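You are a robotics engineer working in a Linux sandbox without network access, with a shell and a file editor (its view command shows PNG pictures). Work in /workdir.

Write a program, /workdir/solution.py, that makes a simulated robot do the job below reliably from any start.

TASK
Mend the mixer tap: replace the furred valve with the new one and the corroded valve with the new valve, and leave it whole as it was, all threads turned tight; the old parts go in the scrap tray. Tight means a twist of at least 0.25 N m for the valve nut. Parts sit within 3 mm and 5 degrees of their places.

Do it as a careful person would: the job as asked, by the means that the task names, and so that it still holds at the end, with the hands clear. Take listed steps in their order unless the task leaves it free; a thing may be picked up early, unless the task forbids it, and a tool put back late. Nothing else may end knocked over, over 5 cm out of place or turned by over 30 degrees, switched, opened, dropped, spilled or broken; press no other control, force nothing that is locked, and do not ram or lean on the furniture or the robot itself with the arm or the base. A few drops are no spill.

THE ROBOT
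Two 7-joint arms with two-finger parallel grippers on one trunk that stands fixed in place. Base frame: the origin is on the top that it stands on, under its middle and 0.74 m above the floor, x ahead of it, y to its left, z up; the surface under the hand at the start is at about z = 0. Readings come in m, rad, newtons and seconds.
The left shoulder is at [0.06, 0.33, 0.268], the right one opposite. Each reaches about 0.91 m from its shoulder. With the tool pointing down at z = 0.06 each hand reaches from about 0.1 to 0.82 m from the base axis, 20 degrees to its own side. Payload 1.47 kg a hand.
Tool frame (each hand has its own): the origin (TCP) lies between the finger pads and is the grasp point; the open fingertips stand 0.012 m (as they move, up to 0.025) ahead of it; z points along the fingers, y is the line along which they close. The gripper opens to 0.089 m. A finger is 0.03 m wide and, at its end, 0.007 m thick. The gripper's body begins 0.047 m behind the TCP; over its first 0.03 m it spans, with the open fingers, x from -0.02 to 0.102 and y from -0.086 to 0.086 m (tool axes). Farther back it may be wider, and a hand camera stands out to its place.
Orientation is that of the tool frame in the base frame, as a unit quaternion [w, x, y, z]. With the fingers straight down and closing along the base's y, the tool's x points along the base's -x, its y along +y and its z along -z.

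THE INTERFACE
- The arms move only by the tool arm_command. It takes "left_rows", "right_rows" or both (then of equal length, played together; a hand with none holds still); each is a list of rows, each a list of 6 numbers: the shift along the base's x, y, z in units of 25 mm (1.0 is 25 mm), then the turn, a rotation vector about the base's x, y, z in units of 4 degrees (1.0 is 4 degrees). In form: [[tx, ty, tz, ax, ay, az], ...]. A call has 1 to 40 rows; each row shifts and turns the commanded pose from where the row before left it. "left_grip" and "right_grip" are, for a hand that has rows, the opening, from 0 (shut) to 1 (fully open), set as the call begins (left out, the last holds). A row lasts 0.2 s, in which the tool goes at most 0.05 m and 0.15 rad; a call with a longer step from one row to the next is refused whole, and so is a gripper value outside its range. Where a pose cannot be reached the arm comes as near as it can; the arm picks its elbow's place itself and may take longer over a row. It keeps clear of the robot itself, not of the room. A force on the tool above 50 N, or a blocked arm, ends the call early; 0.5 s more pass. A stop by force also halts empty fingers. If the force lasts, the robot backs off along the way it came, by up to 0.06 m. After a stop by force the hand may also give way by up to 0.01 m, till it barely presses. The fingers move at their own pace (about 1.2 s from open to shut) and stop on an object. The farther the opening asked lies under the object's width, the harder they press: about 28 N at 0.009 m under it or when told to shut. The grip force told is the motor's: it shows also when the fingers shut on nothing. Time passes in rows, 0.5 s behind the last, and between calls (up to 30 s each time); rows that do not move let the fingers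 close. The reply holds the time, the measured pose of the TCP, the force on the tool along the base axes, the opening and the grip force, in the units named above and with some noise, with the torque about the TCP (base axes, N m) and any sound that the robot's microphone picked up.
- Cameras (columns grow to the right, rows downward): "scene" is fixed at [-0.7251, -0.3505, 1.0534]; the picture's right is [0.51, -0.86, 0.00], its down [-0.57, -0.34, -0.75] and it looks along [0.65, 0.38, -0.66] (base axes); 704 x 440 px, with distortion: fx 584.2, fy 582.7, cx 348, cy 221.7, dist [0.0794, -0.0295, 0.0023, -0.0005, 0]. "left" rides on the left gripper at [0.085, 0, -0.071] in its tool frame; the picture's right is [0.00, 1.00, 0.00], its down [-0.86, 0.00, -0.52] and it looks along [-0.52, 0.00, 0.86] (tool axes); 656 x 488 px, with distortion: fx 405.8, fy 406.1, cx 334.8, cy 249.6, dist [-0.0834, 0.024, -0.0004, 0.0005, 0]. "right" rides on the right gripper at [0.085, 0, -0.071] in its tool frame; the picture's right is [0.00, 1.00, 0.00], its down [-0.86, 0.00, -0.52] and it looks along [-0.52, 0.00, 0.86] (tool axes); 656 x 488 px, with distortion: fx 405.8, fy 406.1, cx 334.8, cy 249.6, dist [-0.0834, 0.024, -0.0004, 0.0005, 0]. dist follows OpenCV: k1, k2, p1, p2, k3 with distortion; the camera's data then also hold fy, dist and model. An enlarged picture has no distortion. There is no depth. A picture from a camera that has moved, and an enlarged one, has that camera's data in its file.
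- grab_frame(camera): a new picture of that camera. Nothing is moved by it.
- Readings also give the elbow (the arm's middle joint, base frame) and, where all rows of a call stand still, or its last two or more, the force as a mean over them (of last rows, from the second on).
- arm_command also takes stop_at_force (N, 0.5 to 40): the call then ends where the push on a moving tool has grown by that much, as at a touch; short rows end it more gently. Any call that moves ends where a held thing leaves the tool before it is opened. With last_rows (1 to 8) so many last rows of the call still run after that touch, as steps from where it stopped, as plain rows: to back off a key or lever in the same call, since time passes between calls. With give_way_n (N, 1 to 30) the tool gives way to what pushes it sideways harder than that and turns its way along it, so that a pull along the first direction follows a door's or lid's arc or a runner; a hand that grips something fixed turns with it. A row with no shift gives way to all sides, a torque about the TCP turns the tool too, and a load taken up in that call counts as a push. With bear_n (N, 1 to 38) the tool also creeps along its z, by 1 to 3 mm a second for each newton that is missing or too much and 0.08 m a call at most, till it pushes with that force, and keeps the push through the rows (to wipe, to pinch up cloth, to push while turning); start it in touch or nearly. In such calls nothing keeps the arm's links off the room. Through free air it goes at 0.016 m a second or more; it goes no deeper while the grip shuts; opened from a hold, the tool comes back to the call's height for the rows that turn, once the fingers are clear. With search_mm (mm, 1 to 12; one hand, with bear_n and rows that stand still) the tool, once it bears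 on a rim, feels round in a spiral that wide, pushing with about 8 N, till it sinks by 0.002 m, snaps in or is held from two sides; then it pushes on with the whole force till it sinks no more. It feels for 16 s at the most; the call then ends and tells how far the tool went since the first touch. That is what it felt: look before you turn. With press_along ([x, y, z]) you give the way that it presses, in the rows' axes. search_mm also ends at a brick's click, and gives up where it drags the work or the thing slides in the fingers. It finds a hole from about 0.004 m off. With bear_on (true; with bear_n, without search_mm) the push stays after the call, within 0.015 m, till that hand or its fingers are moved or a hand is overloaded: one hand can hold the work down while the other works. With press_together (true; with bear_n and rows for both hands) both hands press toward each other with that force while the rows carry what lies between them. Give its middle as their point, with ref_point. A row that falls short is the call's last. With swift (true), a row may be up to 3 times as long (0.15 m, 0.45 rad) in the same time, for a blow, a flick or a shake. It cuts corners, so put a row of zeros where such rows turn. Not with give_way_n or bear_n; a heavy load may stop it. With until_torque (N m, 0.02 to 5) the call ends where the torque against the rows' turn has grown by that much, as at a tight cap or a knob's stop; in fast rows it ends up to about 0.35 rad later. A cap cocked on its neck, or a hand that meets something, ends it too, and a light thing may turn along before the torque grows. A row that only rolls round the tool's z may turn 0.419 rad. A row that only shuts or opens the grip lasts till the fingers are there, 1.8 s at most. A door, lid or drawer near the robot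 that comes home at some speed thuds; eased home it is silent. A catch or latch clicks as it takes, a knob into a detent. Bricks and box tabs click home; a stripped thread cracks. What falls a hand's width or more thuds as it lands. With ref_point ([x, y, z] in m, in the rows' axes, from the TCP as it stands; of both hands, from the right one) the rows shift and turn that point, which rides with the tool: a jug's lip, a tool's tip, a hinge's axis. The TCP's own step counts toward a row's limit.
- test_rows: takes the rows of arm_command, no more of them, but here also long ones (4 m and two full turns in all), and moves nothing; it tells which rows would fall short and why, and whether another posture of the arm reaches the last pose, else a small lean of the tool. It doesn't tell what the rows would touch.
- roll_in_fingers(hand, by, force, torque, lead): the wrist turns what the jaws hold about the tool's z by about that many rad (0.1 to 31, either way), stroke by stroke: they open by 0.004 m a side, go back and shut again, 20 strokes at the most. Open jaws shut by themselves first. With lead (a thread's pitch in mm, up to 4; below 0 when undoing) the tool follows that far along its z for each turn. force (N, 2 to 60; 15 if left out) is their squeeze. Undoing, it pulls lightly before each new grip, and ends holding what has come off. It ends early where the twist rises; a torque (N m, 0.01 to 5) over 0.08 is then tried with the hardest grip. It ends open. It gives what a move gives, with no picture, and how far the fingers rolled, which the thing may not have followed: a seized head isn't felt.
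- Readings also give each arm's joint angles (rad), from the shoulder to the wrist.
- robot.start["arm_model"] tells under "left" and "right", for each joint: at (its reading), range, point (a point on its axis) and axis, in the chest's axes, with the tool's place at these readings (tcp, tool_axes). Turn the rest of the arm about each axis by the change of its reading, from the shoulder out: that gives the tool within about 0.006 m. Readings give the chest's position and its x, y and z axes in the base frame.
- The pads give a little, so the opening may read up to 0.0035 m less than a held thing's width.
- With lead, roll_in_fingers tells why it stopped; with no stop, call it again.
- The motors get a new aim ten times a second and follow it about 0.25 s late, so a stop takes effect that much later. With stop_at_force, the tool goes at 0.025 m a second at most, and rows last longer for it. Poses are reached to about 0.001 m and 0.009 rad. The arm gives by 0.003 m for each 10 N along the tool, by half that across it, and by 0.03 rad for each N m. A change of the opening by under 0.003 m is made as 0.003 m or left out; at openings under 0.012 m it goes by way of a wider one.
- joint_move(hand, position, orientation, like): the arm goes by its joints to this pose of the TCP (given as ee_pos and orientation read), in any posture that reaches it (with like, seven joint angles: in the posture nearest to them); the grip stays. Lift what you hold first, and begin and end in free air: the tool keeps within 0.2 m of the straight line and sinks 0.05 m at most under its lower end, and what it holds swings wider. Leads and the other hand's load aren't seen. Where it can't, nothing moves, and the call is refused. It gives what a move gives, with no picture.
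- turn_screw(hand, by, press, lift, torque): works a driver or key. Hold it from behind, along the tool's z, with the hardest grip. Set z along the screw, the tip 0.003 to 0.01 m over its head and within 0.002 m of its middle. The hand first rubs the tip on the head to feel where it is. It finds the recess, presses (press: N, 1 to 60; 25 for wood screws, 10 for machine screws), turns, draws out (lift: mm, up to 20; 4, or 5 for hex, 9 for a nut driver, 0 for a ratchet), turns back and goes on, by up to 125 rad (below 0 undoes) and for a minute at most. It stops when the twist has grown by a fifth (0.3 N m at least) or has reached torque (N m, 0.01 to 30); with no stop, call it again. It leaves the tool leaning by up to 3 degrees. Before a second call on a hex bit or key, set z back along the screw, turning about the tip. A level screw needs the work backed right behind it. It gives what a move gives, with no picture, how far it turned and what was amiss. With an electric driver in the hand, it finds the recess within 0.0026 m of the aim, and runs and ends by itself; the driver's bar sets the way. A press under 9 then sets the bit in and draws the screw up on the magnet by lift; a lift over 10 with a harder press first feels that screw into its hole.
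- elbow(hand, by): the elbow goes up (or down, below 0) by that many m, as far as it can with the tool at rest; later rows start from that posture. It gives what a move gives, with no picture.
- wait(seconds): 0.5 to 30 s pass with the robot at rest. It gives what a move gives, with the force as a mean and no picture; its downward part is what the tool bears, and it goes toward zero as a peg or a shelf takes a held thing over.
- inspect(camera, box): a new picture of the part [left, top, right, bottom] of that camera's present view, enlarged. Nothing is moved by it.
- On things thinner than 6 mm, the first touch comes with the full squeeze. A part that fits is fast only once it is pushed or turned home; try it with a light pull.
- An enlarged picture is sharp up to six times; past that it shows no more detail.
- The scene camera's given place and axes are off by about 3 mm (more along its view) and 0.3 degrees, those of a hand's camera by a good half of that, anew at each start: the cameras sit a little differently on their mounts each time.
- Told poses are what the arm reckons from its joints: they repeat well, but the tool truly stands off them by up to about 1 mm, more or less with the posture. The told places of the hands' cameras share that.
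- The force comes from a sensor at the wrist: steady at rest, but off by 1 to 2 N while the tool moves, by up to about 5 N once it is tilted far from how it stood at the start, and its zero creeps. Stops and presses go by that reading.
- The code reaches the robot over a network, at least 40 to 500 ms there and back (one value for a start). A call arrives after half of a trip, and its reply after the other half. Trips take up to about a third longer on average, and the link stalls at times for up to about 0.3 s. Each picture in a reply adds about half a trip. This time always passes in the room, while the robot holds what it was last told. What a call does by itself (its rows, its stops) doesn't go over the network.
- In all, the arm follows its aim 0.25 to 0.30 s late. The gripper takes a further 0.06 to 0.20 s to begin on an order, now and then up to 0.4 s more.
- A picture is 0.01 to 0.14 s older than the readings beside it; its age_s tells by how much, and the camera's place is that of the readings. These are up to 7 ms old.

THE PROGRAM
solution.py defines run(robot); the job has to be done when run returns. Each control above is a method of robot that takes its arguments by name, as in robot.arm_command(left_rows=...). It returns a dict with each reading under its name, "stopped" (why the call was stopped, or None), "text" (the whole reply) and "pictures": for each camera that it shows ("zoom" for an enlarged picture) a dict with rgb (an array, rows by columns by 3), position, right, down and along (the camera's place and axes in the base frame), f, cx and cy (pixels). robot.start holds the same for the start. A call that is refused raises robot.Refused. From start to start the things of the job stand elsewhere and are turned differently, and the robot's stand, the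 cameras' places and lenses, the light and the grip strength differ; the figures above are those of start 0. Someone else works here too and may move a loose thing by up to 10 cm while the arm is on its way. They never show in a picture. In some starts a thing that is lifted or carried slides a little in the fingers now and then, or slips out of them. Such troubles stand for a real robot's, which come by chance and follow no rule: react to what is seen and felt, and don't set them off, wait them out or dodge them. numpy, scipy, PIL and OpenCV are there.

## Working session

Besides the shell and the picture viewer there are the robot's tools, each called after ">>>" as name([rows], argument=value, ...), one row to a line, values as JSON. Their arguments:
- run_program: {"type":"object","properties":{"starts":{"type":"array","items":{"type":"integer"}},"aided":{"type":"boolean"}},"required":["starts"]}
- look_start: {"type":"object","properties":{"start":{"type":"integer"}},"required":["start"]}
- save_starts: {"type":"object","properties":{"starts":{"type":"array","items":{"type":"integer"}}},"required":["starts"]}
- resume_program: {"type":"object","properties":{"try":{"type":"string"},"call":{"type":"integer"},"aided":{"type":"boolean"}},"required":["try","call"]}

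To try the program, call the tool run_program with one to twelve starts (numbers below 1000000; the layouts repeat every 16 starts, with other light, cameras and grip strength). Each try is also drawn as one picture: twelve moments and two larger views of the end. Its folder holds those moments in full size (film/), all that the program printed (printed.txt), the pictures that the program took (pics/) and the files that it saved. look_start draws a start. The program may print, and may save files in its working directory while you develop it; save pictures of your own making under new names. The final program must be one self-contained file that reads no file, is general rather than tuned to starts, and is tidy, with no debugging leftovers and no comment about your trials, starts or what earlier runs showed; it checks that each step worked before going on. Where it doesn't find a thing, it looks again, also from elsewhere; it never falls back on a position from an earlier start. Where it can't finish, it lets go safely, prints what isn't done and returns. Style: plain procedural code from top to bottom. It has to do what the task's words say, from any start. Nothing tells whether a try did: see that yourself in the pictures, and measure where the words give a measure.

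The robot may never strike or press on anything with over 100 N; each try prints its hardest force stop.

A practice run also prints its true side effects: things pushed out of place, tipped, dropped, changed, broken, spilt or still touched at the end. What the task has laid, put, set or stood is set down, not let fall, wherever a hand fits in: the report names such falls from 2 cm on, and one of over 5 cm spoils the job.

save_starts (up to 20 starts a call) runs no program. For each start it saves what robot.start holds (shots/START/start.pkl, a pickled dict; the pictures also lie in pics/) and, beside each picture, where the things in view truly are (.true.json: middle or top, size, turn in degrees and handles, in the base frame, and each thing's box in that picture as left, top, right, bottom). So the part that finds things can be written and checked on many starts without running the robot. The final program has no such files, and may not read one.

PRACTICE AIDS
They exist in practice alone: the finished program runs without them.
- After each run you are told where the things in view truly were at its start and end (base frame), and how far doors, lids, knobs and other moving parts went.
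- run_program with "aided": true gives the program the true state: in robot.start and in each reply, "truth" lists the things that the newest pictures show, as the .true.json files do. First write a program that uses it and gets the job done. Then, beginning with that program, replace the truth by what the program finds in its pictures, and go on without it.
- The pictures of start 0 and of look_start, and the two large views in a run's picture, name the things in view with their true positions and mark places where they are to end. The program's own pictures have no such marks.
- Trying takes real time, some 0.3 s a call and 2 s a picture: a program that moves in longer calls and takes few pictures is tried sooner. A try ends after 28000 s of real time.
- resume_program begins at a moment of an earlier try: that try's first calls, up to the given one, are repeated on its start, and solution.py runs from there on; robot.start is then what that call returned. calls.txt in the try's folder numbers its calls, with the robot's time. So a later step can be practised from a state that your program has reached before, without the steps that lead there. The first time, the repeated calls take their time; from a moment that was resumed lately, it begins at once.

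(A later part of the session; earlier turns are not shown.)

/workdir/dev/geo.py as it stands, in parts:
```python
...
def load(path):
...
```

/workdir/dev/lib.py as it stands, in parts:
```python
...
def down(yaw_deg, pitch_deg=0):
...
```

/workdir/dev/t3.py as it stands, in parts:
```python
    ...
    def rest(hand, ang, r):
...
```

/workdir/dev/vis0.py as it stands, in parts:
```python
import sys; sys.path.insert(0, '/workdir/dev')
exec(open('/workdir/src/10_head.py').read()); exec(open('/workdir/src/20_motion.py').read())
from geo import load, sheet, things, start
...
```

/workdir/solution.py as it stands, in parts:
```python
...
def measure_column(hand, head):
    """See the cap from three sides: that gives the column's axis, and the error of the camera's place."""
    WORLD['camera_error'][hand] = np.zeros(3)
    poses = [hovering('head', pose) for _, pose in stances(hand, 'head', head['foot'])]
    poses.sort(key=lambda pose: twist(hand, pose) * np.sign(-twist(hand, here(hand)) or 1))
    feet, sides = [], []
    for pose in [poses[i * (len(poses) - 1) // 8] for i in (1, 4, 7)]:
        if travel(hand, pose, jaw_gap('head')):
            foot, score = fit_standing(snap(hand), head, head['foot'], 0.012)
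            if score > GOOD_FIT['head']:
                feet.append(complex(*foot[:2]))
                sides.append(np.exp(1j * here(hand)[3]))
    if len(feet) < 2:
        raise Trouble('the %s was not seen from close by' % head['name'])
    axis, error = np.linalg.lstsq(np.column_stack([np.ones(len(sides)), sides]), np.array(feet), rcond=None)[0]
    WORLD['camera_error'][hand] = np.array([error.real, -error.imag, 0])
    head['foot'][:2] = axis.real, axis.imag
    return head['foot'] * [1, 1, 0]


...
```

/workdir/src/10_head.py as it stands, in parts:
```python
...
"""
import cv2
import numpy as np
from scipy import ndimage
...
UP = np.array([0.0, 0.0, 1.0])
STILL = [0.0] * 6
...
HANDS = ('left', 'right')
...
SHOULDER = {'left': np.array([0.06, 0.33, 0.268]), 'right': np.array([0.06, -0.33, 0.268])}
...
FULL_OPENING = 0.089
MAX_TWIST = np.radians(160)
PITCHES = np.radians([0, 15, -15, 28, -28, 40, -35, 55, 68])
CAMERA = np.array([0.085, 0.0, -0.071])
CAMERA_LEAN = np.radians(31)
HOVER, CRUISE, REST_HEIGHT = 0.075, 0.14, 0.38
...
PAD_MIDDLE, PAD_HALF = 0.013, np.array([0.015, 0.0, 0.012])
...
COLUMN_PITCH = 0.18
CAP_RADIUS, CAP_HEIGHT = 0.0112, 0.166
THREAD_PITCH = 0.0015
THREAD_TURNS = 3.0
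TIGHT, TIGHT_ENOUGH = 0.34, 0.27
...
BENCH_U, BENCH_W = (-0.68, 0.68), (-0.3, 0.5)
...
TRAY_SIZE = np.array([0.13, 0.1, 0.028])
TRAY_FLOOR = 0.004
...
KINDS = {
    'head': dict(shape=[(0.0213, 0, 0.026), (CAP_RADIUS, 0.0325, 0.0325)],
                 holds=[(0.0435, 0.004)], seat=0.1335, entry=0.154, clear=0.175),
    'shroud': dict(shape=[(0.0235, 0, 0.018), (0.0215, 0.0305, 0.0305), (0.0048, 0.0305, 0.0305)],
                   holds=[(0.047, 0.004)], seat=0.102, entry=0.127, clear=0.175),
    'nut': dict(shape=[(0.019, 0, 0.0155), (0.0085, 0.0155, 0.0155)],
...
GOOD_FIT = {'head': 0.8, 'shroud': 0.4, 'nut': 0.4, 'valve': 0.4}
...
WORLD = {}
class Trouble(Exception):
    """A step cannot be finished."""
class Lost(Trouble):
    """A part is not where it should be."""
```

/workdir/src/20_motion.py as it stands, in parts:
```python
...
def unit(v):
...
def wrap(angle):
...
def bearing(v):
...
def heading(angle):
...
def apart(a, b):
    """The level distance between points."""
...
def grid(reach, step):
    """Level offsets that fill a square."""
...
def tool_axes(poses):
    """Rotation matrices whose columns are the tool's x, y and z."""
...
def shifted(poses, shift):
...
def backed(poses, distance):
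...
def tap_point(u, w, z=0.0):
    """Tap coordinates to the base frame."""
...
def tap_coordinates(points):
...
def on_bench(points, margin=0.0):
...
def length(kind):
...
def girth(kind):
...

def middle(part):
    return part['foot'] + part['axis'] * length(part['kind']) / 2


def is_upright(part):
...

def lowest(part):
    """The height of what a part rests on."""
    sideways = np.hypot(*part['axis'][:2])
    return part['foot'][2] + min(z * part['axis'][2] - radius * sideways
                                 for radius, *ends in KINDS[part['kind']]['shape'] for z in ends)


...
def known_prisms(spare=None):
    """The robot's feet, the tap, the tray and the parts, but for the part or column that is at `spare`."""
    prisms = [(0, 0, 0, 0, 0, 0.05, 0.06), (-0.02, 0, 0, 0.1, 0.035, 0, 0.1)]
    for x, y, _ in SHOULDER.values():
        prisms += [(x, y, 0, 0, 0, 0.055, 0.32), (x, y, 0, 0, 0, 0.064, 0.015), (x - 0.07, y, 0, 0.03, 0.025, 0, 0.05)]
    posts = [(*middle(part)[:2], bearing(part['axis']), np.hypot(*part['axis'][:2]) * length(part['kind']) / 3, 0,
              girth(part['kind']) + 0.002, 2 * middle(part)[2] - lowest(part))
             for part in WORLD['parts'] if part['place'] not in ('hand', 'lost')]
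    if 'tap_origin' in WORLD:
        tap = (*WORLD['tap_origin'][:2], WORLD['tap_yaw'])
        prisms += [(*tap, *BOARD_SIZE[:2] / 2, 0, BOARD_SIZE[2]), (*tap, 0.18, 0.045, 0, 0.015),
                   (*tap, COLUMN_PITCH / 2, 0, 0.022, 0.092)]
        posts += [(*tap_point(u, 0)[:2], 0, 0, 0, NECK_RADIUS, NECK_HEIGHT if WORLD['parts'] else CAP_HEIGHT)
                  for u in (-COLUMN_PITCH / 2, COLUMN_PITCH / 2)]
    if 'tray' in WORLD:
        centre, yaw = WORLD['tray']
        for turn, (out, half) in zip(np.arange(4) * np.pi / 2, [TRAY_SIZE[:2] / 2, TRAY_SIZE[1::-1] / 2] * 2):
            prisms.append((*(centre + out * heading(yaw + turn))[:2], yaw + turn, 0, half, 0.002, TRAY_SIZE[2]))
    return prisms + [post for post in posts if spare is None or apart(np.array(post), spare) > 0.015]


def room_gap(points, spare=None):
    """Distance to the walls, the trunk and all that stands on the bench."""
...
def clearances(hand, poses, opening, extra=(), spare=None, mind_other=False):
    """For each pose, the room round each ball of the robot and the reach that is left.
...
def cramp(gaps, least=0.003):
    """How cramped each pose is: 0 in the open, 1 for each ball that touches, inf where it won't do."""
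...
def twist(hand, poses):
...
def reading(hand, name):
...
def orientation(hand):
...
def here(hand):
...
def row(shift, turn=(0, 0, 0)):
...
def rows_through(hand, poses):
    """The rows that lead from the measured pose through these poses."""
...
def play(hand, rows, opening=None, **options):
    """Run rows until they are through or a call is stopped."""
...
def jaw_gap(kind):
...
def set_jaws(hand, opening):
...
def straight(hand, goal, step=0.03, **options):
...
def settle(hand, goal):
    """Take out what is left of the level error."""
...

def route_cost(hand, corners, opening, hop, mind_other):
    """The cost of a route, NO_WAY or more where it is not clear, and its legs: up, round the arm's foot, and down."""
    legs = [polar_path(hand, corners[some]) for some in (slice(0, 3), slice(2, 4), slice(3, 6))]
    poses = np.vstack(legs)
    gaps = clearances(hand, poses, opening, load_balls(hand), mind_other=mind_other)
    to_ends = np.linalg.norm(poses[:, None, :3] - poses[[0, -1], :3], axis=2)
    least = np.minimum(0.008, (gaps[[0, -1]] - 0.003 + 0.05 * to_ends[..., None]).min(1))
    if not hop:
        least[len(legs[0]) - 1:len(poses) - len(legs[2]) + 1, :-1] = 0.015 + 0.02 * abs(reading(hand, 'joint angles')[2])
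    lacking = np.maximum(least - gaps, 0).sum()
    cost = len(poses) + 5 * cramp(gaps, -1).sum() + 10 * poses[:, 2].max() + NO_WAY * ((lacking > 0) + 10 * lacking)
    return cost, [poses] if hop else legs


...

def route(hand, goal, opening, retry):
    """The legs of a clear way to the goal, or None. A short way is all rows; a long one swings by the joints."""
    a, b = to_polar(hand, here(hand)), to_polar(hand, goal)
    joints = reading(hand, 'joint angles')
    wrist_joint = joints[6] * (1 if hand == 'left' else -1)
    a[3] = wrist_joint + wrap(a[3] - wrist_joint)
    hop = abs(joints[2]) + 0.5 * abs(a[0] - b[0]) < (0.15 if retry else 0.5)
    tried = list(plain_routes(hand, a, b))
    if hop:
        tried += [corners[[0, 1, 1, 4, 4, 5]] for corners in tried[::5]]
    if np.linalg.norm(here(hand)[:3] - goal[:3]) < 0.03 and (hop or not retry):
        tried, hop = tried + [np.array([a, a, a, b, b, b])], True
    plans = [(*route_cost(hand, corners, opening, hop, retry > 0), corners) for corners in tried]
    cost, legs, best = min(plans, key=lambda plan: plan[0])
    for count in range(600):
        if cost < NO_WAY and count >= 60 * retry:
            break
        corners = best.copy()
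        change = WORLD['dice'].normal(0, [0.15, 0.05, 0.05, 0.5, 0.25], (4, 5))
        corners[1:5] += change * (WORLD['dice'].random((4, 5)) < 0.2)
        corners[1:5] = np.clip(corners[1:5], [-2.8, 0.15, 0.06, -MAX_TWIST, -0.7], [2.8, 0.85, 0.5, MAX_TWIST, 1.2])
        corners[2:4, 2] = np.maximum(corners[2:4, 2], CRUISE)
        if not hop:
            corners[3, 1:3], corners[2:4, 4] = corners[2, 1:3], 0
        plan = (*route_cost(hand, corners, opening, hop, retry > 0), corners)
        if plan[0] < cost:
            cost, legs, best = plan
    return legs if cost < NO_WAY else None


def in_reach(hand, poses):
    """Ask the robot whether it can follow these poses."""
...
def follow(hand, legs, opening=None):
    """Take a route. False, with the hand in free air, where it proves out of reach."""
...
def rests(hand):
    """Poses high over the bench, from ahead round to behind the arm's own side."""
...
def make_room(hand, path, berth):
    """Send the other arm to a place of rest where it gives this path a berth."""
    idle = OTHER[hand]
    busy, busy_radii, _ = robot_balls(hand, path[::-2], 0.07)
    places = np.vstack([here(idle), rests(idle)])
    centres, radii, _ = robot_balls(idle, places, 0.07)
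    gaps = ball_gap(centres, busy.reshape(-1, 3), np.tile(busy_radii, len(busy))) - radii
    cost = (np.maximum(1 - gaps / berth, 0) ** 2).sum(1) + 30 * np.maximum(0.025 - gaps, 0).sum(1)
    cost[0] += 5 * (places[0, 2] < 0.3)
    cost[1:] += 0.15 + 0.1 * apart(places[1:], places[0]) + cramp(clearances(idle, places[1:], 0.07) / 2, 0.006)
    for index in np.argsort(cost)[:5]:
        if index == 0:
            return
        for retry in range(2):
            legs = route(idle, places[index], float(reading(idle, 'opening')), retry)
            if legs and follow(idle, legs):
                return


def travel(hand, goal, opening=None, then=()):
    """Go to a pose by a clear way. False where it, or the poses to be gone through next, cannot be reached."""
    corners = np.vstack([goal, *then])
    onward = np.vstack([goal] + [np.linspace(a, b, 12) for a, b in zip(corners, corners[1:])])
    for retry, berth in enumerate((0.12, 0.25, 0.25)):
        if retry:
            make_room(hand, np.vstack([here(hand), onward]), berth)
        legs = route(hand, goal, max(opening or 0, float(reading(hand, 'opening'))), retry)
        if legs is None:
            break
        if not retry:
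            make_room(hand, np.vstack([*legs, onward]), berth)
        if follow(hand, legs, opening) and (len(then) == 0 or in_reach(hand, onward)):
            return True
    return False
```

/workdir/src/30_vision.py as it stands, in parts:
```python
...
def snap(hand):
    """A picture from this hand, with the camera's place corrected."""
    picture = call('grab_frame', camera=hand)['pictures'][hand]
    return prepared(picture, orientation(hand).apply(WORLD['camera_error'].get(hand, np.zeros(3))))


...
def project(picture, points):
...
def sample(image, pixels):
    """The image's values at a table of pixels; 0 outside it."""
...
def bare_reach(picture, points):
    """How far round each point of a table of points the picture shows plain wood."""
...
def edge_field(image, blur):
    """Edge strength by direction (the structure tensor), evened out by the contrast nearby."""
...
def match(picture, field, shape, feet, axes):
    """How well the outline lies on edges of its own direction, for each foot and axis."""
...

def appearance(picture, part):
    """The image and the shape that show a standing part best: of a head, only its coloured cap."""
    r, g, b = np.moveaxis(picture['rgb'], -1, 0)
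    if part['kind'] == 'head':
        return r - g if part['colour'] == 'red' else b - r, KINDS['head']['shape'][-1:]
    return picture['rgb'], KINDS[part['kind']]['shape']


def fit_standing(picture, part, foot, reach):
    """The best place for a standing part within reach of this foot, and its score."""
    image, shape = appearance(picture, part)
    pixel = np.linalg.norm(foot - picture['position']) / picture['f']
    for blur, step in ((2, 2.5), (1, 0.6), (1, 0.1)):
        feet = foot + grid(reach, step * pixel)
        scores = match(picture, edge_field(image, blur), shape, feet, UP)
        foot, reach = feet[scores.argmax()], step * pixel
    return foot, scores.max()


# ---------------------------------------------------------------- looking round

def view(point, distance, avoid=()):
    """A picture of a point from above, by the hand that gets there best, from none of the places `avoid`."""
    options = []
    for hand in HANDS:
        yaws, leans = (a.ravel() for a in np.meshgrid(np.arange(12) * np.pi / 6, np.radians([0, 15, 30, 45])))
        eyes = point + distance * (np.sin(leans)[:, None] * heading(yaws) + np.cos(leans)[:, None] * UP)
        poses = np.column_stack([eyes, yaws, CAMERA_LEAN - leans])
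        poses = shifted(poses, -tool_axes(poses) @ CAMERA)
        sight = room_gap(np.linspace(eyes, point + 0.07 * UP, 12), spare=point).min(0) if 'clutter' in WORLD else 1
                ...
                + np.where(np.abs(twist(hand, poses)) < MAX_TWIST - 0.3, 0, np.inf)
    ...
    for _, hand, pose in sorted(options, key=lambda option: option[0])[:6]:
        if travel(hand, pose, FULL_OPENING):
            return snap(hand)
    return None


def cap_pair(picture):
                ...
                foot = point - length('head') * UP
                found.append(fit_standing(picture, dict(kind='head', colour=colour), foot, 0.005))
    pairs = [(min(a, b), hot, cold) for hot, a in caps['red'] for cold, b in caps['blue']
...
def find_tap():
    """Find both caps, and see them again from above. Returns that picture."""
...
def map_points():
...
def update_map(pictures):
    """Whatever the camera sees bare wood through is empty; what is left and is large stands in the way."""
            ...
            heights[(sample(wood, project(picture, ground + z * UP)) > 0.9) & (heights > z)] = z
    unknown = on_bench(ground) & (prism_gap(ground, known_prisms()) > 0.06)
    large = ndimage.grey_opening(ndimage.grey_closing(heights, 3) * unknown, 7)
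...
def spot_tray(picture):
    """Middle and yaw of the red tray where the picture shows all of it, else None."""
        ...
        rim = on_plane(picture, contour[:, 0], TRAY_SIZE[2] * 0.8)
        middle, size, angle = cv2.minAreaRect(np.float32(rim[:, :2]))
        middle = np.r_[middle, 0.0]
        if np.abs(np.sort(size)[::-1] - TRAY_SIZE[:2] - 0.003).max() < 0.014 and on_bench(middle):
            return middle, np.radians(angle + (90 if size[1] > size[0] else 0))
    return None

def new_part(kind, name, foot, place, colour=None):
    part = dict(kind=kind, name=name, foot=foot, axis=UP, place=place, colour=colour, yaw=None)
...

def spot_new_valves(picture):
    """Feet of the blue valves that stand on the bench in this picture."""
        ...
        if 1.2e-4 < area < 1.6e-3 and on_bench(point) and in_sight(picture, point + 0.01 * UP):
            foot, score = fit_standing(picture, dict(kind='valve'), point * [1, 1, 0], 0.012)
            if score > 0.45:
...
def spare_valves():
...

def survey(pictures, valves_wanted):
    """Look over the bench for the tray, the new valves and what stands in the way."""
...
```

```bash
cd /workdir && python3 - <<'E'
m=open('src/20_motion.py').read()
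def sub(a,b,new):
    global m
    i=m.index(a); j=m.index(b,i) if b else len(m)
    m=m[:i]+new+m[j:]
sub("def lowest","\n\n# ----",'''def base(part):
    """The point under a part's middle, at the height of what it rests on."""
    sideways = np.hypot(*part['axis'][:2])
    low = min(z * part['axis'][2] - radius * sideways for radius, *ends in KINDS[part['kind']]['shape'] for z in ends)
    return np.r_[middle(part)[:2], part['foot'][2] + low]
''')
m=m.replace("2 * middle(part)[2] - lowest(part))","2 * middle(part)[2] - base(part)[2])")
m=m.replace("def route(hand, goal, opening, retry):","def route(hand, goal, opening, retry, mind_other):").replace("hop, retry > 0)","hop, mind_other)")
m=m.replace("float(reading(idle, 'opening')), retry)","float(reading(idle, 'opening')), retry, True)")
sub("    for retry, berth in enumerate",None,'''    for retry, berth in enumerate((0.12, 0.25, 0.25)):
        legs = route(hand, goal, max(opening or 0, float(reading(hand, 'opening'))), retry, retry > 1)
        if legs is None:
            break
        make_room(hand, np.vstack([*legs, onward]), berth)
        if follow(hand, legs, opening) and (len(then) == 0 or in_reach(hand, onward)):
            return True
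    return False
''')
open('src/20_motion.py','w').write(m)

m=open('src/30_vision.py').read()
sub("def appearance","# ---------------------------------------------------------------- looking",'''def appearance(picture, part):
    """The image and the shape that show a part best: of an upright head, only its coloured cap."""
    r, g, b = np.moveaxis(picture['rgb'], -1, 0)
    if part['kind'] == 'head' and is_upright(part):
        return r - g if part['colour'] == 'red' else b - r, KINDS['head']['shape'][-1:]
    return picture['rgb'], KINDS[part['kind']]['shape']


def fit_place(picture, part, reach):
    """The best foot for a part within reach of its present one, at the same height, and its score."""
    image, shape = appearance(picture, part)
    foot = part['foot']
    pixel = np.linalg.norm(foot - picture['position']) / picture['f']
    for blur, step in ((2, 2.5), (1, 0.6), (1, 0.1)):
        feet = foot + grid(reach, step * pixel)
        scores = match(picture, edge_field(image, blur), shape, feet, part['axis'])
        foot, reach = feet[scores.argmax()], step * pixel
    return foot, scores.max()


def flat_yaw(picture, head, guess):
    """The bearing, nearest to the guess, of one of a head's eight flats. The corners between them shine."""
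    angles = np.linspace(0, 2 * np.pi, 96, endpoint=False)
    ring = head['foot'] + 0.026 * UP + 0.021 * heading(angles)
    shine = np.log(sample(picture['rgb'][..., 2], project(picture, ring)[None])[0] + 20)
    return guess + np.angle(-(shine * np.exp(8j * (angles - guess))).sum()) / 8


''')
m=m.replace("found.append(fit_standing(picture, dict(kind='head', colour=colour), foot, 0.005))","found.append(fit_place(picture, standing('head', foot, colour=colour), 0.005))")
m=m.replace("foot, score = fit_standing(picture, dict(kind='valve'), point * [1, 1, 0], 0.012)","foot, score = fit_place(picture, standing('valve', point * [1, 1, 0]), 0.018)")
m=m.replace('''        middle, size, angle = cv2.minAreaRect(np.float32(rim[:, :2]))
        middle = np.r_[middle, 0.0]
        if np.abs(np.sort(size)[::-1] - TRAY_SIZE[:2] - 0.003).max() < 0.014 and on_bench(middle):
            return middle, np''','''        centre, size, angle = cv2.minAreaRect(np.float32(rim[:, :2]))
        centre = np.r_[centre, 0.0]
        if np.abs(np.sort(size)[::-1] - TRAY_SIZE[:2] - 0.003).max() < 0.014 and on_bench(centre):
            return centre, np''')
sub("def new_part","def spot_new_valves","")
m=m.replace("""        if travel(hand, pose, FULL_OPENING):
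            return snap(hand)""","""        if travel(hand, pose, None if hand in WORLD['held'] else FULL_OPENING):
            return snap(hand)""")
m=m.replace("unknown = on_bench(ground) & (prism_gap","unknown = (tap_coordinates(ground)[1] > BENCH_W[0]) & (prism_gap")
sub("def survey",None,'''def survey(picture):
    """Look over the bench for the tray, the new valves and what stands in the way."""
    near = [(-0.3, -0.1), (-0.2, 0.2), (0.15, 0.14), (0.3, -0.08)]
    far = [(-0.1, -0.15), (0.15, -0.2), (-0.5, 0.05), (0.5, 0.05), (-0.15, 0.38), (-0.45, 0.3), (-0.5, -0.2), (0.5, -0.2)]
    pictures, eyes = [picture], []
    for places in [near] + [[place] for place in far + near + far]:
        pictures += filter(None, [view(tap_point(u, w), 0.48, eyes[:-8]) for u, w in places])
        eyes += [picture['position'] for picture in pictures]
        for tray in filter(None, map(spot_tray, pictures)):
            WORLD['tray'] = tray
        update_map(pictures)
        for foot in [foot for picture in pictures[::-1] for foot in spot_new_valves(picture)]:
            if all(apart(foot, part['foot']) > 0.03 for part in spare_valves()):
                WORLD['parts'].append(standing('valve', foot, name='new valve'))
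        pictures = []
        if 'tray' in WORLD and len(spare_valves()) >= len(WORLD['columns']):
            return
    raise Trouble('the scrap tray or a new valve was not found')
''')
open('src/30_vision.py','w').write(m)
m=open('src/20_motion.py').read()
m=m.replace('''def middle(part):''','''def standing(kind, foot, **more):
    """An upright part. Its place is 'tap', 'loose' (fallen onto the column), 'bench', 'tray', 'hand' or 'lost'."""
    return {'kind': kind, 'foot': foot, 'axis': UP, 'place': 'bench', 'yaw': None, **more}


def middle(part):''')
open('src/20_motion.py','w').write(m)
E
cat > src/40_task.py <<'E'


# ---------------------------------------------------------------- choosing a grip

def hovering(kind, poses):
    """From here the camera has the top of a part in the middle of its picture."""
    return backed(poses, HOVER + length(kind) - KINDS[kind]['holds'][0][1] - 0.025)


def lifted(kind, spot, poses):
    """Straight up, until a part is clear of the column or of the tray's rim."""
    return shifted(poses, max(0.045, KINDS[kind]['clear'] - spot[2] if spot[2] > 0.08 else 0) * UP)


def all_yaws():
    return WORLD['tap_yaw'] + np.arange(24) * np.pi / 12


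def grip_yaws(part):
    """A head is held by its flats, a part on end anyhow, and one that lies across its axis."""
    if part['yaw'] is not None:
        return part['yaw'] + np.arange(8) * np.pi / 4
    if abs(part['axis'][2]) > 0.97:
        return all_yaws()
    return bearing(part['axis']) + np.add.outer([0, np.pi], [0, -0.2, 0.2]).ravel()


def grip_poses(part, yaws, pitch=0.0, hold=0, offset=0.0):
    """Poses whose pads begin at a hold's place along the part, and stay off what it rests on."""
    poses = np.column_stack([np.zeros((len(yaws), 3)), yaws, np.full(len(yaws), pitch)])
    axes = tool_axes(poses)
    along = KINDS[part['kind']]['holds'][hold][1] + np.abs(part['axis'] @ axes) @ PAD_HALF
    pads = part['foot'] + along[:, None] * part['axis'] + offset * heading(poses[:, 3])
    pads[:, 2] = np.maximum(pads[:, 2], base(part)[2] + 0.004 + np.abs(axes[:, 2]) @ PAD_HALF)
    return backed(shifted(poses, pads), PAD_MIDDLE)


def stances(hand, kind, spot, poses):
    """(cost, pose) for the poses at a spot that leave the hand room, also lifted and drawn back; the best first."""
    sight = [(*(CAMERA * share + (1 - share) * HOVER * UP), 0.004) for share in (0.2, 0.4, 0.6)]
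    above = clearances(hand, hovering(kind, poses), jaw_gap(kind), sight, spare=spot)
    cost = (cramp(clearances(hand, poses, jaw_gap(kind), spare=spot))
            + cramp(clearances(hand, lifted(kind, spot, poses), jaw_gap(kind), spare=spot))
            + cramp(above[:, len(sight):]) + cramp(above[:, :len(sight)], -1)
            + 0.05 * np.abs(twist(hand, poses)) + 0.03 * np.abs(twist(hand, poses) - twist(hand, here(hand)))
            + np.where(np.abs(twist(hand, poses)) < MAX_TWIST, 3 * np.abs(poses[:, 4]), np.inf))
    return [(cost[i], poses[i]) for i in np.argsort(cost) if cost[i] < np.inf]


def varied(options, count):
    """The first few (cost, pose) whose yaws are well apart."""
    chosen = []
    for cost, pose in options:
        if len(chosen) < count and all(abs(wrap(pose[3] - other[3])) > 0.7 for _, other in chosen):
            chosen.append((cost, pose))
    return chosen


def upright_stances(hand, kind, spot, pitch=0.0):
    return stances(hand, kind, spot, grip_poses(standing(kind, spot), all_yaws(), pitch))


def least_cost(hand, kind, spot, pitch=0.0):
    return min((cost for cost, _ in upright_stances(hand, kind, spot, pitch)), default=np.inf)


def release_pitch(lean):
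    """The pitch at which a part that leans so in the jaws is set down, and its quarter turns from upright then."""
    upright = np.arctan2(lean[0], -lean[2])
    for quarters in (0, 1, -1, 2, -2):
        if RELEASE_PITCHES[0] < upright - quarters * np.pi / 2 < RELEASE_PITCHES[1]:
            return upright - quarters * np.pi / 2, abs(quarters)


def grips(part, needs, most_stops=3, margin=12):
    """Ways to take a part, the best first.

    `needs` gives the cost of delivering it for each (hand, pitch) that can. A grip's `stops` tells how often
    the part has to be set down and taken anew before it is upright in such a grip.
    """
    kind, found = part['kind'], []
    holds = range(len(KINDS[kind]['holds']))
    styles = [(3 * hold * is_upright(part) + 400 * abs(offset), pitch, hold, offset) for pitch in PITCHES
              for hold in (holds if is_upright(part) else holds[-1:]) for offset in (0, -0.008, 0.008)]
    for awkward, pitch, hold, offset in sorted(styles, key=lambda style: style[0] + 3 * abs(style[1])):
        if awkward + 3 * abs(pitch) > min((grip['cost'] for grip in found), default=np.inf) + margin:
            break
        plain = is_upright(part) and not awkward and part['place'] != 'loose'
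        for hand in HANDS:
            options = stances(hand, kind, base(part), grip_poses(part, grip_yaws(part), pitch, hold, offset))
            if part['yaw'] is not None and part['place'] == 'bench':
                options = sorted(((c + 3 * (pose[3] != part['yaw']), pose) for c, pose in options), key=lambda o: o[0])
            for cost, pose in varied(options, 2):
                stops = 0 if plain and (hand, pitch) in needs else 1 + release_pitch(part['axis'] @ tool_axes(pose))[1]
                cost += awkward + (7 * stops if stops else needs[hand, pitch] - min(needs.values()))
                if stops <= most_stops:
                    found.append(dict(cost=cost, stops=stops, hand=hand, yaw=pose[3], style=(pitch, hold, offset)))
    return sorted(found, key=lambda grip: grip['cost'])


# ---------------------------------------------------------------- taking and setting down

def feel_down(hand, goal, force):
    """Move to the goal, slowly at the end, until something is met. Returns how far short it stopped."""
    short = np.inf
    for _ in range(4):
        start = here(hand)
        way = max(np.linalg.norm(goal[:3] - start[:3]), 1e-6)
        marks = np.r_[np.arange(way - 0.005, 0.014, -0.005), np.arange(min(way - 0.001, 0.014), 0, -0.0012), 0] / way
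        poses = shifted(np.tile(goal, (len(marks), 1)), marks[:, None] * (start[:3] - goal[:3]))
        stopped = play(hand, rows_through(hand, poses), stop_at_force=force)['stopped']
        before, short = short, np.linalg.norm(goal[:3] - here(hand)[:3])
        if not stopped or short < 0.009 or before - short < 0.0015:
            break
    return short


def note_hold(hand, part):
    """Note where the part's middle is, and how it leans, in the tool's axes. The jaws have centred it."""
    axes = orientation(hand).as_matrix()
    part.update(place='hand', grasp=(middle(part) - here(hand)[:3]) @ axes * [1, 0, 1],
                lean=unit(part['axis'] @ axes * [1, 0, 1]), ruled_out=[])
    WORLD['held'][hand] = part


def close_on(hand, part, pose, width):
    """Move onto a part and shut the jaws. Raises Lost where they do not find it."""
    start = here(hand)
    if feel_down(hand, pose, 6) < 0.003:
        settle(hand, pose)
        if abs(set_jaws(hand, 0) - width) < 0.004:
            return note_hold(hand, part)
        set_jaws(hand, jaw_gap(part['kind']))
    straight(hand, start)
    part.update(place='lost', ruled_out=part.get('ruled_out', []) + [middle(part)])
    raise Lost('the %s was not between the fingers' % part['name'])


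def look_again(hand, part):
    """Correct a part's place from close by. Returns the picture; raises Lost where it does not show the part."""
    picture = snap(hand)
    foot, score = fit_place(picture, part, 0.025)
    if score < GOOD_FIT[part['kind']]:
        part['place'] = 'lost'
        raise Lost('the %s is not where it was' % part['name'])
    part['foot'] = foot
    if part['kind'] == 'head' and is_upright(part):
        yaw = flat_yaw(picture, part, part['yaw'] or here(hand)[3])
        if part['yaw'] is None or abs(yaw - part['yaw']) > 0.05:
            part['yaw'] = yaw
    return picture


def go_over(part, needs, most_stops):
    """Hover over a part with open jaws. Returns the grip that this prepares."""
    for grip in (grips(part, needs, most_stops) or grips(part, needs))[:8]:
        kind, pose = part['kind'], grip_poses(part, [grip['yaw']], *grip['style'])[0]
        if travel(grip['hand'], hovering(kind, pose), jaw_gap(kind), then=[pose, lifted(kind, base(part), pose)]):
            return grip
    raise Trouble('the %s cannot be reached' % part['name'])


def pick_up(part, needs, most_stops=3):
    """Take a part from the column, or from where a last look shows it, and lift it. Returns the grip."""
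    on_column = part['place'] in ('tap', 'loose')
    for _ in range(3):
        grip, foot, yaw = go_over(part, needs, most_stops), part['foot'], part['yaw']
        if not on_column:
            look_again(grip['hand'], part)
        if apart(foot, part['foot']) < 0.005 and yaw == part['yaw']:
            break
    hand, kind, spot = grip['hand'], part['kind'], base(part)
    pose = grip_poses(part, [grip['yaw']], *grip['style'])[0]
    if not on_column:
        straight(hand, hovering(kind, pose))
    close_on(hand, part, pose, KINDS[kind]['holds'][grip['style'][1]][0])
    if on_column:
        straight(hand, shifted(pose, 0.012 * UP), step=0.003)
    straight(hand, lifted(kind, spot, pose), step=0.012)
    return grip


def placings(hand, spot, yaws=None):
    """(cost, pose) for setting the held part on a spot, the best first."""
    part, yaws = WORLD['held'][hand], all_yaws() if yaws is None else yaws
    pitch, quarters = release_pitch(part['lean'])
    centre = spot + (girth(part['kind']) if quarters == 1 else length(part['kind']) / 2) * UP
    poses = np.column_stack([np.tile(centre, (len(yaws), 1)), yaws, np.full(len(yaws), pitch)])
    return stances(hand, part['kind'], spot, shifted(poses, -tool_axes(poses) @ part['grasp']))


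def as_set(part, pose, place, height):
    """The held part as it will rest when it is let go at this pose."""
    axes = tool_axes(pose)
    axis = axes @ part['lean']
    axis = UP * np.sign(axis[2]) if abs(axis[2]) > 0.7 else heading(bearing(axis))
    resting = dict(part, place=place, axis=axis, yaw=pose[3] if part['kind'] == 'head' and axis[2] > 0 else None,
                   foot=pose[:3] + axes @ part['grasp'] - axis * length(part['kind']) / 2)
    return dict(resting, foot=resting['foot'] + (height - base(resting)[2]) * UP)


def let_go(hand, place, height):
    """Open the jaws on a part that rests at this height, and draw back."""
    part = WORLD['held'].pop(hand)
    part.update(as_set(part, here(hand), place, height))
    set_jaws(hand, jaw_gap(part['kind']))
    straight(hand, hovering(part['kind'], here(hand)))


def carry_over(hand, spot, yaws=None):
    """Bring the held part over a spot. Returns the pose that will set it there, or None."""
    for _, pose in varied(placings(hand, spot, yaws), 3):
        if travel(hand, lifted(WORLD['held'][hand]['kind'], spot, pose), then=[pose]):
            return pose
    return None


def set_down(hand, pose, place, height):
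    """Lower the held part until it stands, and let go. False, with the part lifted again, where the spot is taken."""
    above = here(hand)
    if feel_down(hand, shifted(pose, -0.005 * UP), 3) > 0.017:
        straight(hand, above)
        return False
    let_go(hand, place, height)
    return True


def free_spots(hand, takers):
    """Bare places on the bench, near the work, that this hand and one of the takers reach with ease."""
    spots = map_points()[(WORLD['bare'] > 0.04) & on_bench(map_points(), 0.08)]
    room = room_gap(spots + 0.005 * UP)
    stretch = {h: np.maximum(np.abs(apart(spots, SHOULDER[h]) - 0.45) - 0.13, 0) for h in HANDS}
    cost = (0.3 * apart(spots, here(hand)) + 0.7 * apart(spots, WORLD['column']['axis']) + 3 * np.maximum(0.1 - room, 0)
            + sum(2 * np.maximum(0.26 - apart(spots, post), 0) for post in (*SHOULDER.values(), -0.05 * heading(0.0)))
            + 2 * stretch[hand] + 2 * np.min([stretch[h] for h in takers], 0) + np.where(room > 0.05, 0, np.inf))
    while cost.min(initial=np.inf) < np.inf:
        yield cost.min(), spots[cost.argmin()]
        cost[apart(spots, spots[cost.argmin()]) < 0.05] = np.inf


def park(hand, needs, most_stops=0):
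    """Set the held part on a bare place from which it can go on with so many stops at most."""
    part = WORLD['held'][hand]
    spots = list(islice(free_spots(hand, {taker for taker, _ in needs}), 40))
    for some in (spots[:8], spots[8:24], spots[24:]):
        plans = []
        for distance, spot in some:
            for cost, pose in varied(placings(hand, spot), 1 if release_pitch(part['lean'])[1] != 1 else 4):
                onward = grips(as_set(part, pose, 'bench', 0.0), needs, most_stops, margin=0)
                if onward:
                    plans.append((10 * distance + cost + onward[0]['cost'], spot, pose))
        for _, spot, pose in sorted(plans, key=lambda plan: plan[0])[:6]:
            above = lifted(part['kind'], spot, pose)
            if (travel(hand, backed(pose, 0.13), then=[above, pose])
                    and bare_reach(snap(hand), spot[None, None])[0, 0] > 0.02):
                straight(hand, above)
                if set_down(hand, pose, 'bench', 0.0):
                    return
    raise Trouble('there is no free place for the %s' % part['name'])


def take(part, needs):
    """Get a part upright into a grip that can deliver it, by way of the bench if need be. Returns that grip."""
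    most_stops = 3
    for _ in range(6):
        grip = pick_up(part, needs, most_stops)
        if grip['stops'] == 0:
            return grip
        most_stops = grip['stops'] - 1
        park(grip['hand'], needs, most_stops)
    raise Trouble('no grip will do for the %s' % part['name'])


# ---------------------------------------------------------------- finding a part again

def seek(part):
    raise Trouble('the %s was not found again' % part['name'])


def persist(step, *arguments):
    """Do a step; whenever it loses a part, find that part and do the step again."""
    for _ in range(15):
        try:
            for part in WORLD['parts']:
                if part['place'] == 'lost':
                    seek(part)
            return step(*arguments)
        except Lost as loss:
            print(loss)
    raise Trouble('parts keep getting lost')


# ---------------------------------------------------------------- work at a column

def seat_point(column, kind):
    return column['axis'] + KINDS[kind]['seat'] * UP


def turning_yaws(hand, column):
    """The longest run of yaws, in rising order, through which the hand can turn the nut."""
    yaws = bearing(column['axis'] - SHOULDER[hand]) + np.linspace(-1, 1, 29) * (MAX_TWIST - 0.3)
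    poses = grip_poses(standing('nut', seat_point(column, 'nut')), yaws)
    cost = cramp(clearances(hand, poses, jaw_gap('nut'), spare=column['axis']))
    labels, count = ndimage.label(cost < cost.min() + 0.8)
    return max((yaws[labels == label] for label in range(1, count + 1)), key=len, default=yaws[:0])


def hand_cost(hand, column):
    """How little room a hand has for the work at a column."""
    room = sum(least_cost(hand, kind, seat_point(column, kind)) for kind in ('head', 'nut', 'valve'))
    stroke = max(len(turning_yaws(hand, column)) - 3, 1e-3)
    return room + 12 / stroke + 3 * abs(apart(column['axis'], SHOULDER[hand]) - 0.4)


def measure_column(hand, column):
    """See the cap from three sides: that gives the column's axis, the head's flats and the camera's error."""
    head, seen = column['head'], []
    poses = [hovering('head', pose) for _, pose in upright_stances(hand, 'head', head['foot'])]
    poses.sort(key=lambda pose: twist(hand, pose) * np.sign(-twist(hand, here(hand)) or 1))
    for pose in [poses[i * (len(poses) - 1) // 8] for i in (1, 4, 7)]:
        if travel(hand, pose, jaw_gap('head')):
            picture = snap(hand)
            foot, score = fit_place(picture, head, 0.012)
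            if score > GOOD_FIT['head']:
                flat = flat_yaw(picture, dict(head, foot=foot), WORLD['tap_yaw'])
                seen.append((complex(*foot[:2]), np.exp(1j * here(hand)[3]), np.exp(8j * flat)))
    if len(seen) < 2:
        return False
    feet, sides, flats = np.array(seen).T
    terms = np.vstack([np.column_stack([np.ones(len(sides)), sides]), [0, 0.15]])
    axis, error = np.linalg.lstsq(terms, np.r_[feet, 0], rcond=None)[0]
    WORLD['camera_error'][hand] += [error.real, -error.imag, 0]
    column.update(axis=np.array([axis.real, axis.imag, 0]), flat=np.angle(flats.sum()) / 8)
    head['yaw'] = column['flat']
    for kind in KINDS:
        column[kind]['foot'] = seat_point(column, kind)
    return True


def turn(hand, angle, step, rise=0.0, after=(), **options):
    """Turn the tool about the upright. Returns the reply and the angle that it turned."""
    before, count = twist(hand, here(hand)), int(abs(angle) / step) + 1
    reply = play(hand, [row(rise / count * UP, angle / count * UP)] * count + list(after), **options)
    return reply, twist(hand, here(hand)) - before


def regrip_nut(hand, column, yaw, turns_up):
    """Let go of the nut, turn back to this yaw and take it again. Returns the force that the bare hand read."""
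    width = KINDS['nut']['holds'][0][0]
    set_jaws(hand, width + 0.008)
    column['nut']['foot'] = seat_point(column, 'nut') + THREAD_PITCH * np.clip(turns_up, 0, THREAD_TURNS) * UP
    pose = grip_poses(column['nut'], [yaw])[0]
    turn(hand, twist(hand, pose) - twist(hand, here(hand)), 0.38)
    straight(hand, pose)
    force = reading(hand, 'force')[2]
    if abs(set_jaws(hand, 0) - width) > 0.004:
        raise Trouble('the nut is not between the fingers')
    return force


def unscrew(hand, column):
    """Undo the nut stroke by stroke, with a light pull after each, and lift it off."""
    nut, yaws = column['nut'], turning_yaws(hand, column)
    pose = grip_poses(nut, yaws[:1])[0]
    if not travel(hand, hovering('nut', pose), jaw_gap('nut'), then=[pose]) or feel_down(hand, pose, 6) > 0.003:
        raise Trouble('the nut cannot be reached')
    stroke = (yaws[-1] - yaws[0]) / (2 * np.pi)
    for turns in np.arange(0, 3 * THREAD_TURNS, stroke):
        bare = regrip_nut(hand, column, yaws[0], turns)
        turn(hand, 2 * np.pi * stroke, 0.26, THREAD_PITCH * stroke, [row(0.0015 * UP)] * 2 + [STILL] * 2)
        if bare - reading(hand, 'force')[2] < 3.5:
            pose[3] = here(hand)[3]
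            nut['foot'] = nut['foot'] + (here(hand)[2] - grip_poses(nut, yaws[:1])[0, 2]) * UP
            note_hold(hand, nut)
            straight(hand, lifted('nut', seat_point(column, 'nut'), pose), step=0.012)
            return
    raise Trouble('the nut does not come off')


def put_on(hand, column, yaws):
    """Lower the held part onto its column. False, with the part lifted again, where it does not go down."""
    name = WORLD['held'][hand]['kind']
    kind, seat = KINDS[name], seat_point(column, name)
    pose = next((pose for pose in (carry_over(hand, seat, some) for some in yaws) if pose is not None), None)
    if pose is None:
        raise Trouble('the column cannot be reached with the %s' % name)
    home = 0.004 + THREAD_PITCH * THREAD_TURNS * (name == 'nut')
    above = shifted(pose, (kind['entry'] + 0.003 - kind['seat']) * UP)
    if feel_down(hand, above, 5) < 0.002:
        settle(hand, above)
        feel_down(hand, shifted(pose, -0.004 * UP), 8)
    for _ in range(2):
        if here(hand)[2] - pose[2] > home:
            play(hand, [STILL] * 3, bear_n=8, search_mm=5)
            feel_down(hand, np.r_[here(hand)[:2], pose[2] - 0.004, here(hand)[3:]], 8)
    if here(hand)[2] - pose[2] <= home:
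        return True
    straight(hand, lifted(name, seat, np.r_[here(hand)[:2], pose[2:]]), step=0.012)
    return False


def tighten(hand, column, yaws):
    """Turn the nut on in small steps. Returns the twist that it has borne at least twice."""
    regrip_nut(hand, column, yaws[-1], 0)
    twists = [0.0]
    for _ in range(min(30, int((yaws[-1] - yaws[0]) / 0.03))):
        turn(hand, -0.03, 0.1, after=[STILL])
        twists = sorted(twists + [reading(hand, 'wrist_torque')[2]])
        if twists[-2] >= TIGHT:
            break
    return twists[-2]


def screw_down(hand, column, yaws):
    """Run the nut down its thread and tighten it. False where it binds before it is down."""
    del WORLD['held'][hand]
    column['nut'].update(place='tap', axis=UP)
    stroke, turns = yaws[-1] - yaws[0], 0.0
    while turns < 3 * THREAD_TURNS:
        regrip_nut(hand, column, yaws[-1], THREAD_TURNS - turns)
        if turns < 0.5:
            reply, angle = turn(hand, -stroke, 0.26, bear_n=4)
        else:
            reply, angle = turn(hand, -stroke, 0.2, -THREAD_PITCH * stroke / (2 * np.pi), until_torque=0.15)
        turns += max(-angle / (2 * np.pi), 0.05)
        if reply['stopped'] and tighten(hand, column, yaws) >= TIGHT_ENOUGH:
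            set_jaws(hand, jaw_gap('nut'))
            straight(hand, hovering('nut', here(hand)))
            return turns > THREAD_TURNS - 0.7
    raise Trouble('the nut does not get tight')


def press_cap(hand, head):
    """Press on the cap with shut fingers until the head snaps home, giving way to what pushes sideways."""
    over = np.r_[head['foot'][:2], CAP_HEIGHT + 0.037, head['yaw'], 0]
    straight(hand, over)
    set_jaws(hand, 0)
    play(hand, [row(-0.001 * UP)] * 30, stop_at_force=3)
    pushed = np.zeros(3)
    while np.linalg.norm(reading(hand, 'force')) < 43 and pushed[2] > -0.03:
        step = 0.00015 * reading(hand, 'force') * [1, 1, 0] - 0.0015 * UP
        reply = play(hand, [row(step), STILL])
        pushed = np.zeros(3) if reply['stopped'] else pushed + step
        if reply['stopped'] or 'snap' in reply['text']:
            break
    play(hand, [row((0.012 * UP - pushed) / 4)] * 4 + [STILL])


def holds_fast(hand, head):
    """Try the head with a light pull."""
    pose = grip_poses(head, [head['yaw']])[0]
    set_jaws(hand, jaw_gap('head'))
    feel_down(hand, pose, 6)
    set_jaws(hand, 0)
    bare, fast = reading(hand, 'force')[2], False
    for _ in range(6):
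        reply = play(hand, [row(0.0006 * UP), STILL, STILL])
        fast = bare - reading(hand, 'force')[2] > 2 and 'pop' not in reply['text']
        if fast:
            break
    set_jaws(hand, jaw_gap('head'))
    straight(hand, hovering('head', pose))
    return fast


# ---------------------------------------------------------------- the tray

def tray_spots():
    """(cost, spot) for the places on the tray's floor that are clear of what is in it."""
    centre, yaw = WORLD['tray']
    spots = [(0.5 * (a == 0) + 0.2 * (b != 0), centre + a * heading(yaw) + b * heading(yaw + np.pi / 2) + TRAY_FLOOR * UP)
             for a in (-0.03, 0.03, 0) for b in (0, -0.018, 0.018)]
    inside = [part for part in WORLD['parts'] if part['place'] == 'tray']
    return [(cost, spot) for cost, spot in spots if all(
        apart(spot, part['foot'] + share * length(part['kind']) * part['axis']) > 0.03
        for part in inside for share in (0, 0.5, 1))]


def tray_plans(hand, pitch):
    """(cost, spot) for the places in the tray that this hand reaches at this pitch, the best first."""
    plans = [(cost + least_cost(hand, 'valve', spot, pitch), spot) for cost, spot in tray_spots()]
    return sorted((plan for plan in plans if plan[0] < np.inf), key=lambda plan: plan[0])


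def in_tray(point):
    centre, yaw = WORLD['tray']
    sides = np.abs([(point - centre) @ heading(yaw + turn) for turn in (0, np.pi / 2)])
    return (sides < TRAY_SIZE[:2] / 2).all() and point[2] < TRAY_SIZE[2]


def see_tray(picture):
    """Find the tray in this picture or in others, and follow it if it has been moved. Returns that picture."""
    centre, eyes = WORLD['tray'][0], []
    for offset in [np.zeros(3)] * 2 + list(0.15 * heading(np.arange(6) * np.pi / 3)):
        tray = picture and spot_tray(picture)
        if tray:
            WORLD['tray'] = tray
            for part in WORLD['parts']:
                if part['place'] == 'tray' and apart(tray[0], centre) > 0.015:
                    part['foot'] = part['foot'] + tray[0] - centre
            return picture
        picture = view(centre + offset, 0.38, eyes)
        eyes += [picture['position']] if picture else []
    raise Trouble('the tray was not found again')


def scrap(valve):
    """Stand an old valve in the tray."""
    barred = set()
    while valve['place'] != 'tray':
        needs = {(hand, pitch): plans[0][0] for hand in HANDS for pitch in PITCHES[:-1]
                 for plans in [tray_plans(hand, pitch)] if plans and (hand, pitch) not in barred}
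        if not needs:
            raise Trouble('the tray is out of reach')
        grip = take(valve, needs)
        hand, pitch = grip['hand'], grip['style'][0]
        for _, spot in tray_plans(hand, pitch)[:1]:
            there = any(travel(hand, backed(pose, 0.16)) for _, pose in varied(placings(hand, spot), 2))
            see_tray(snap(hand) if there else None)
        for _, spot in tray_plans(hand, pitch)[:2]:
            pose = carry_over(hand, spot)
            if pose is not None and set_down(hand, pose, 'tray', TRAY_FLOOR):
                break
        else:
            barred.add((hand, pitch))
            park(hand, {pair: cost for pair, cost in needs.items() if pair not in barred} or needs)


def check_tray(valves):
    """See that the old valves are in the tray."""
    for valve in valves:
        scrap(valve)
    picture = see_tray(None)
    for valve in valves:
        foot, score = fit_place(picture, valve, 0.015)
        if score < GOOD_FIT['valve'] or not in_tray(base(dict(valve, foot=foot))):
            valve['place'] = 'lost'
            raise Lost('the %s is not seen in the tray' % valve['name'])


# ---------------------------------------------------------------- the steps

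def strip(hand, column, kind):
    """Take a part off the column and stand it on the bench."""
    part, needs = column[kind], {(hand, 0.0): 0}
    if part['place'] == 'tap' and kind == 'nut':
        unscrew(hand, column)
        park(hand, needs)
    elif base(part)[2] > 0.03:
        grip = pick_up(part, needs)
        if kind == 'head':
            column.setdefault('head_yaw', grip['yaw'])
        park(grip['hand'], needs, max(grip['stops'] - 1, 0))


def fit(hand, column, part):
    """Put a part on the column and make it fast."""
    kind, needs = part['kind'], {(hand, 0.0): 0}
    for _ in range(4):
        take(part, needs)
        if kind == 'nut':
            yaws = turning_yaws(hand, column)
            if put_on(hand, column, [yaws[-1:], yaws]):
                if screw_down(hand, column, yaws):
                    return
                unscrew(hand, column)
        elif kind == 'head':
            flats = column['flat'] + np.arange(8) * np.pi / 4
            first = np.abs(wrap(flats - column.get('head_yaw', 0))).argmin()
            if put_on(hand, column, [flats[[first]], flats]):
                let_go(hand, 'tap', KINDS[kind]['seat'])
                part['foot'] = seat_point(column, kind)
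                for _ in range(2):
                    press_cap(hand, part)
                    if holds_fast(hand, part):
                        return
                pick_up(part, needs, 0)
        elif put_on(hand, column, [None]):
            return let_go(hand, 'tap', KINDS[kind]['seat'])
        park(hand, needs)
    raise Trouble('the %s does not go home' % part['name'])


def mend(column):
    """Strip one column, change its valve and build it up again."""
    WORLD['column'] = column
    hands = sorted((hand_cost(hand, column), hand) for hand in HANDS)
    hand = next((hand for cost, hand in hands if cost < 100 and measure_column(hand, column)), None)
    if hand is None:
        raise Trouble('neither hand can work at the %s column' % column['name'])
    for kind in ('head', 'shroud', 'nut'):
        persist(strip, hand, column, kind)
    persist(scrap, column['valve'])
    other = next(other for other in WORLD['columns'] if other is not column)
    new = max(spare_valves(), key=lambda valve: 1 / apart(valve['foot'], column['axis']) - 1 / apart(valve['foot'], other['axis']))
    for part in (new, column['nut'], column['shroud'], column['head']):
        persist(fit, hand, column, part)


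def list_columns():
    """Note both columns and the parts that are on them."""
    for name, colour, u in (('hot', 'red', -COLUMN_PITCH / 2), ('cold', 'blue', COLUMN_PITCH / 2)):
        column = dict(name=name, axis=tap_point(u, 0))
        for kind in KINDS:
            column[kind] = standing(kind, seat_point(column, kind), name=name + ' ' + kind, place='tap', colour=colour)
            WORLD['parts'].append(column[kind])
        WORLD['columns'].append(column)


def stand_back(hand):
    """Set down whatever the hand has, and go up to rest."""
    if hand in WORLD['held']:
        try:
            park(hand, {(hand, 0.0): 0}, 3)
        except Lost:
            pass
        except Trouble:
            feel_down(hand, shifted(here(hand), -here(hand)[2] * UP), 3)
            WORLD['held'].pop(hand)
    if reading(hand, 'grasp_force') > 5:
        set_jaws(hand, min(float(reading(hand, 'opening')) + 0.02, FULL_OPENING))
    if here(hand)[2] < 0.3:
        places = rests(hand)
        any(travel(hand, place) for place in places[np.argsort(apart(places, here(hand)))][:4])


def run(robot):
    WORLD.clear()
    WORLD.update(robot=robot, now=dict(robot.start), parts=[], columns=[], held={}, dice=np.random.default_rng(0),
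                 camera_error={hand: np.zeros(3) for hand in HANDS})
    try:
        picture = find_tap()
        list_columns()
        survey(picture)
        for column in WORLD['columns']:
            mend(column)
        persist(check_tray, [column['valve'] for column in WORLD['columns']])
    except (Trouble, robot.Refused) as trouble:
        print('not finished:', trouble)
    for hand in HANDS:
        try:
            stand_back(hand)
        except (Trouble, robot.Refused) as trouble:
            print('the %s hand is not clear: %s' % (hand, trouble))
E
python3 - <<'E'
h=open('/workdir/src/10_head.py').read()
h=h.replace("import cv2\n","from itertools import islice\n\nimport cv2\n").replace("CAMERA = np","RELEASE_PITCHES = np.radians([-36, 63])\nCAMERA = np")
open('/workdir/src/10_head.py','w').write(h)
v=open('/workdir/src/30_vision.py').read()
v=v.replace("WORLD['camera_error'].get(hand, np.zeros(3))","WORLD['camera_error'][hand]")
open('/workdir/src/30_vision.py','w').write(v)
E
grep -n "truth" -A3 runs/024_start8/printed.txt | head -5; cd dev; python3 - <<'E'
import pickle
L=pickle.load(open('/workdir/runs/024_start8/log.pkl','rb'))['log']
for e in L[247:]:
    for t in (e.get('reply') or {}).get('truth') or []:
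        if 'nut' in t['name']: print(t); break
    else: continue
    break
print([e['reply']['text'] for e in L if e['name']=='test_rows' and 'short' in e['reply']['text']][:1], [e['reply']['text'] for e in L if e['name']=='test_rows'][:1])
E
```

```text
42:   FIT hot head [ 0.2563 -0.0099  0.1335] score 1.40 truth ('hot tap head', [0.255, -0.01, 0.15], 0)
43-  64 r 92 21 [0.2544 -0.0092 0.2413 60 0] j3 -0.20 F[0.1, -0.1, -0.2] Tz 0.01 op 0.0588 g 0 travel<measure_column 
44-  65 pic right snap<measure_column
45:   FIT hot head [ 0.2548 -0.0082  0.1335] score 1.43 truth ('hot tap head', [0.255, -0.01, 0.15], 0)
46-  67 r 98 19 [0.2548 -0.0097 0.2414 164 -0] j3 -0.46 F[0.2, -0.1, -0.1] Tz 0.01 op 0.0588 g 0 travel<measure_column 
{'name': 'valve nut', 'centre': [0.064, 0.097, 0.008], 'size': [0.038, 0.038, 0.016], 'yaw': -69.0, 'tilt': 180, 'foot_top_z': [0.0, 0.016]}
[] ['every row is in reach']
```

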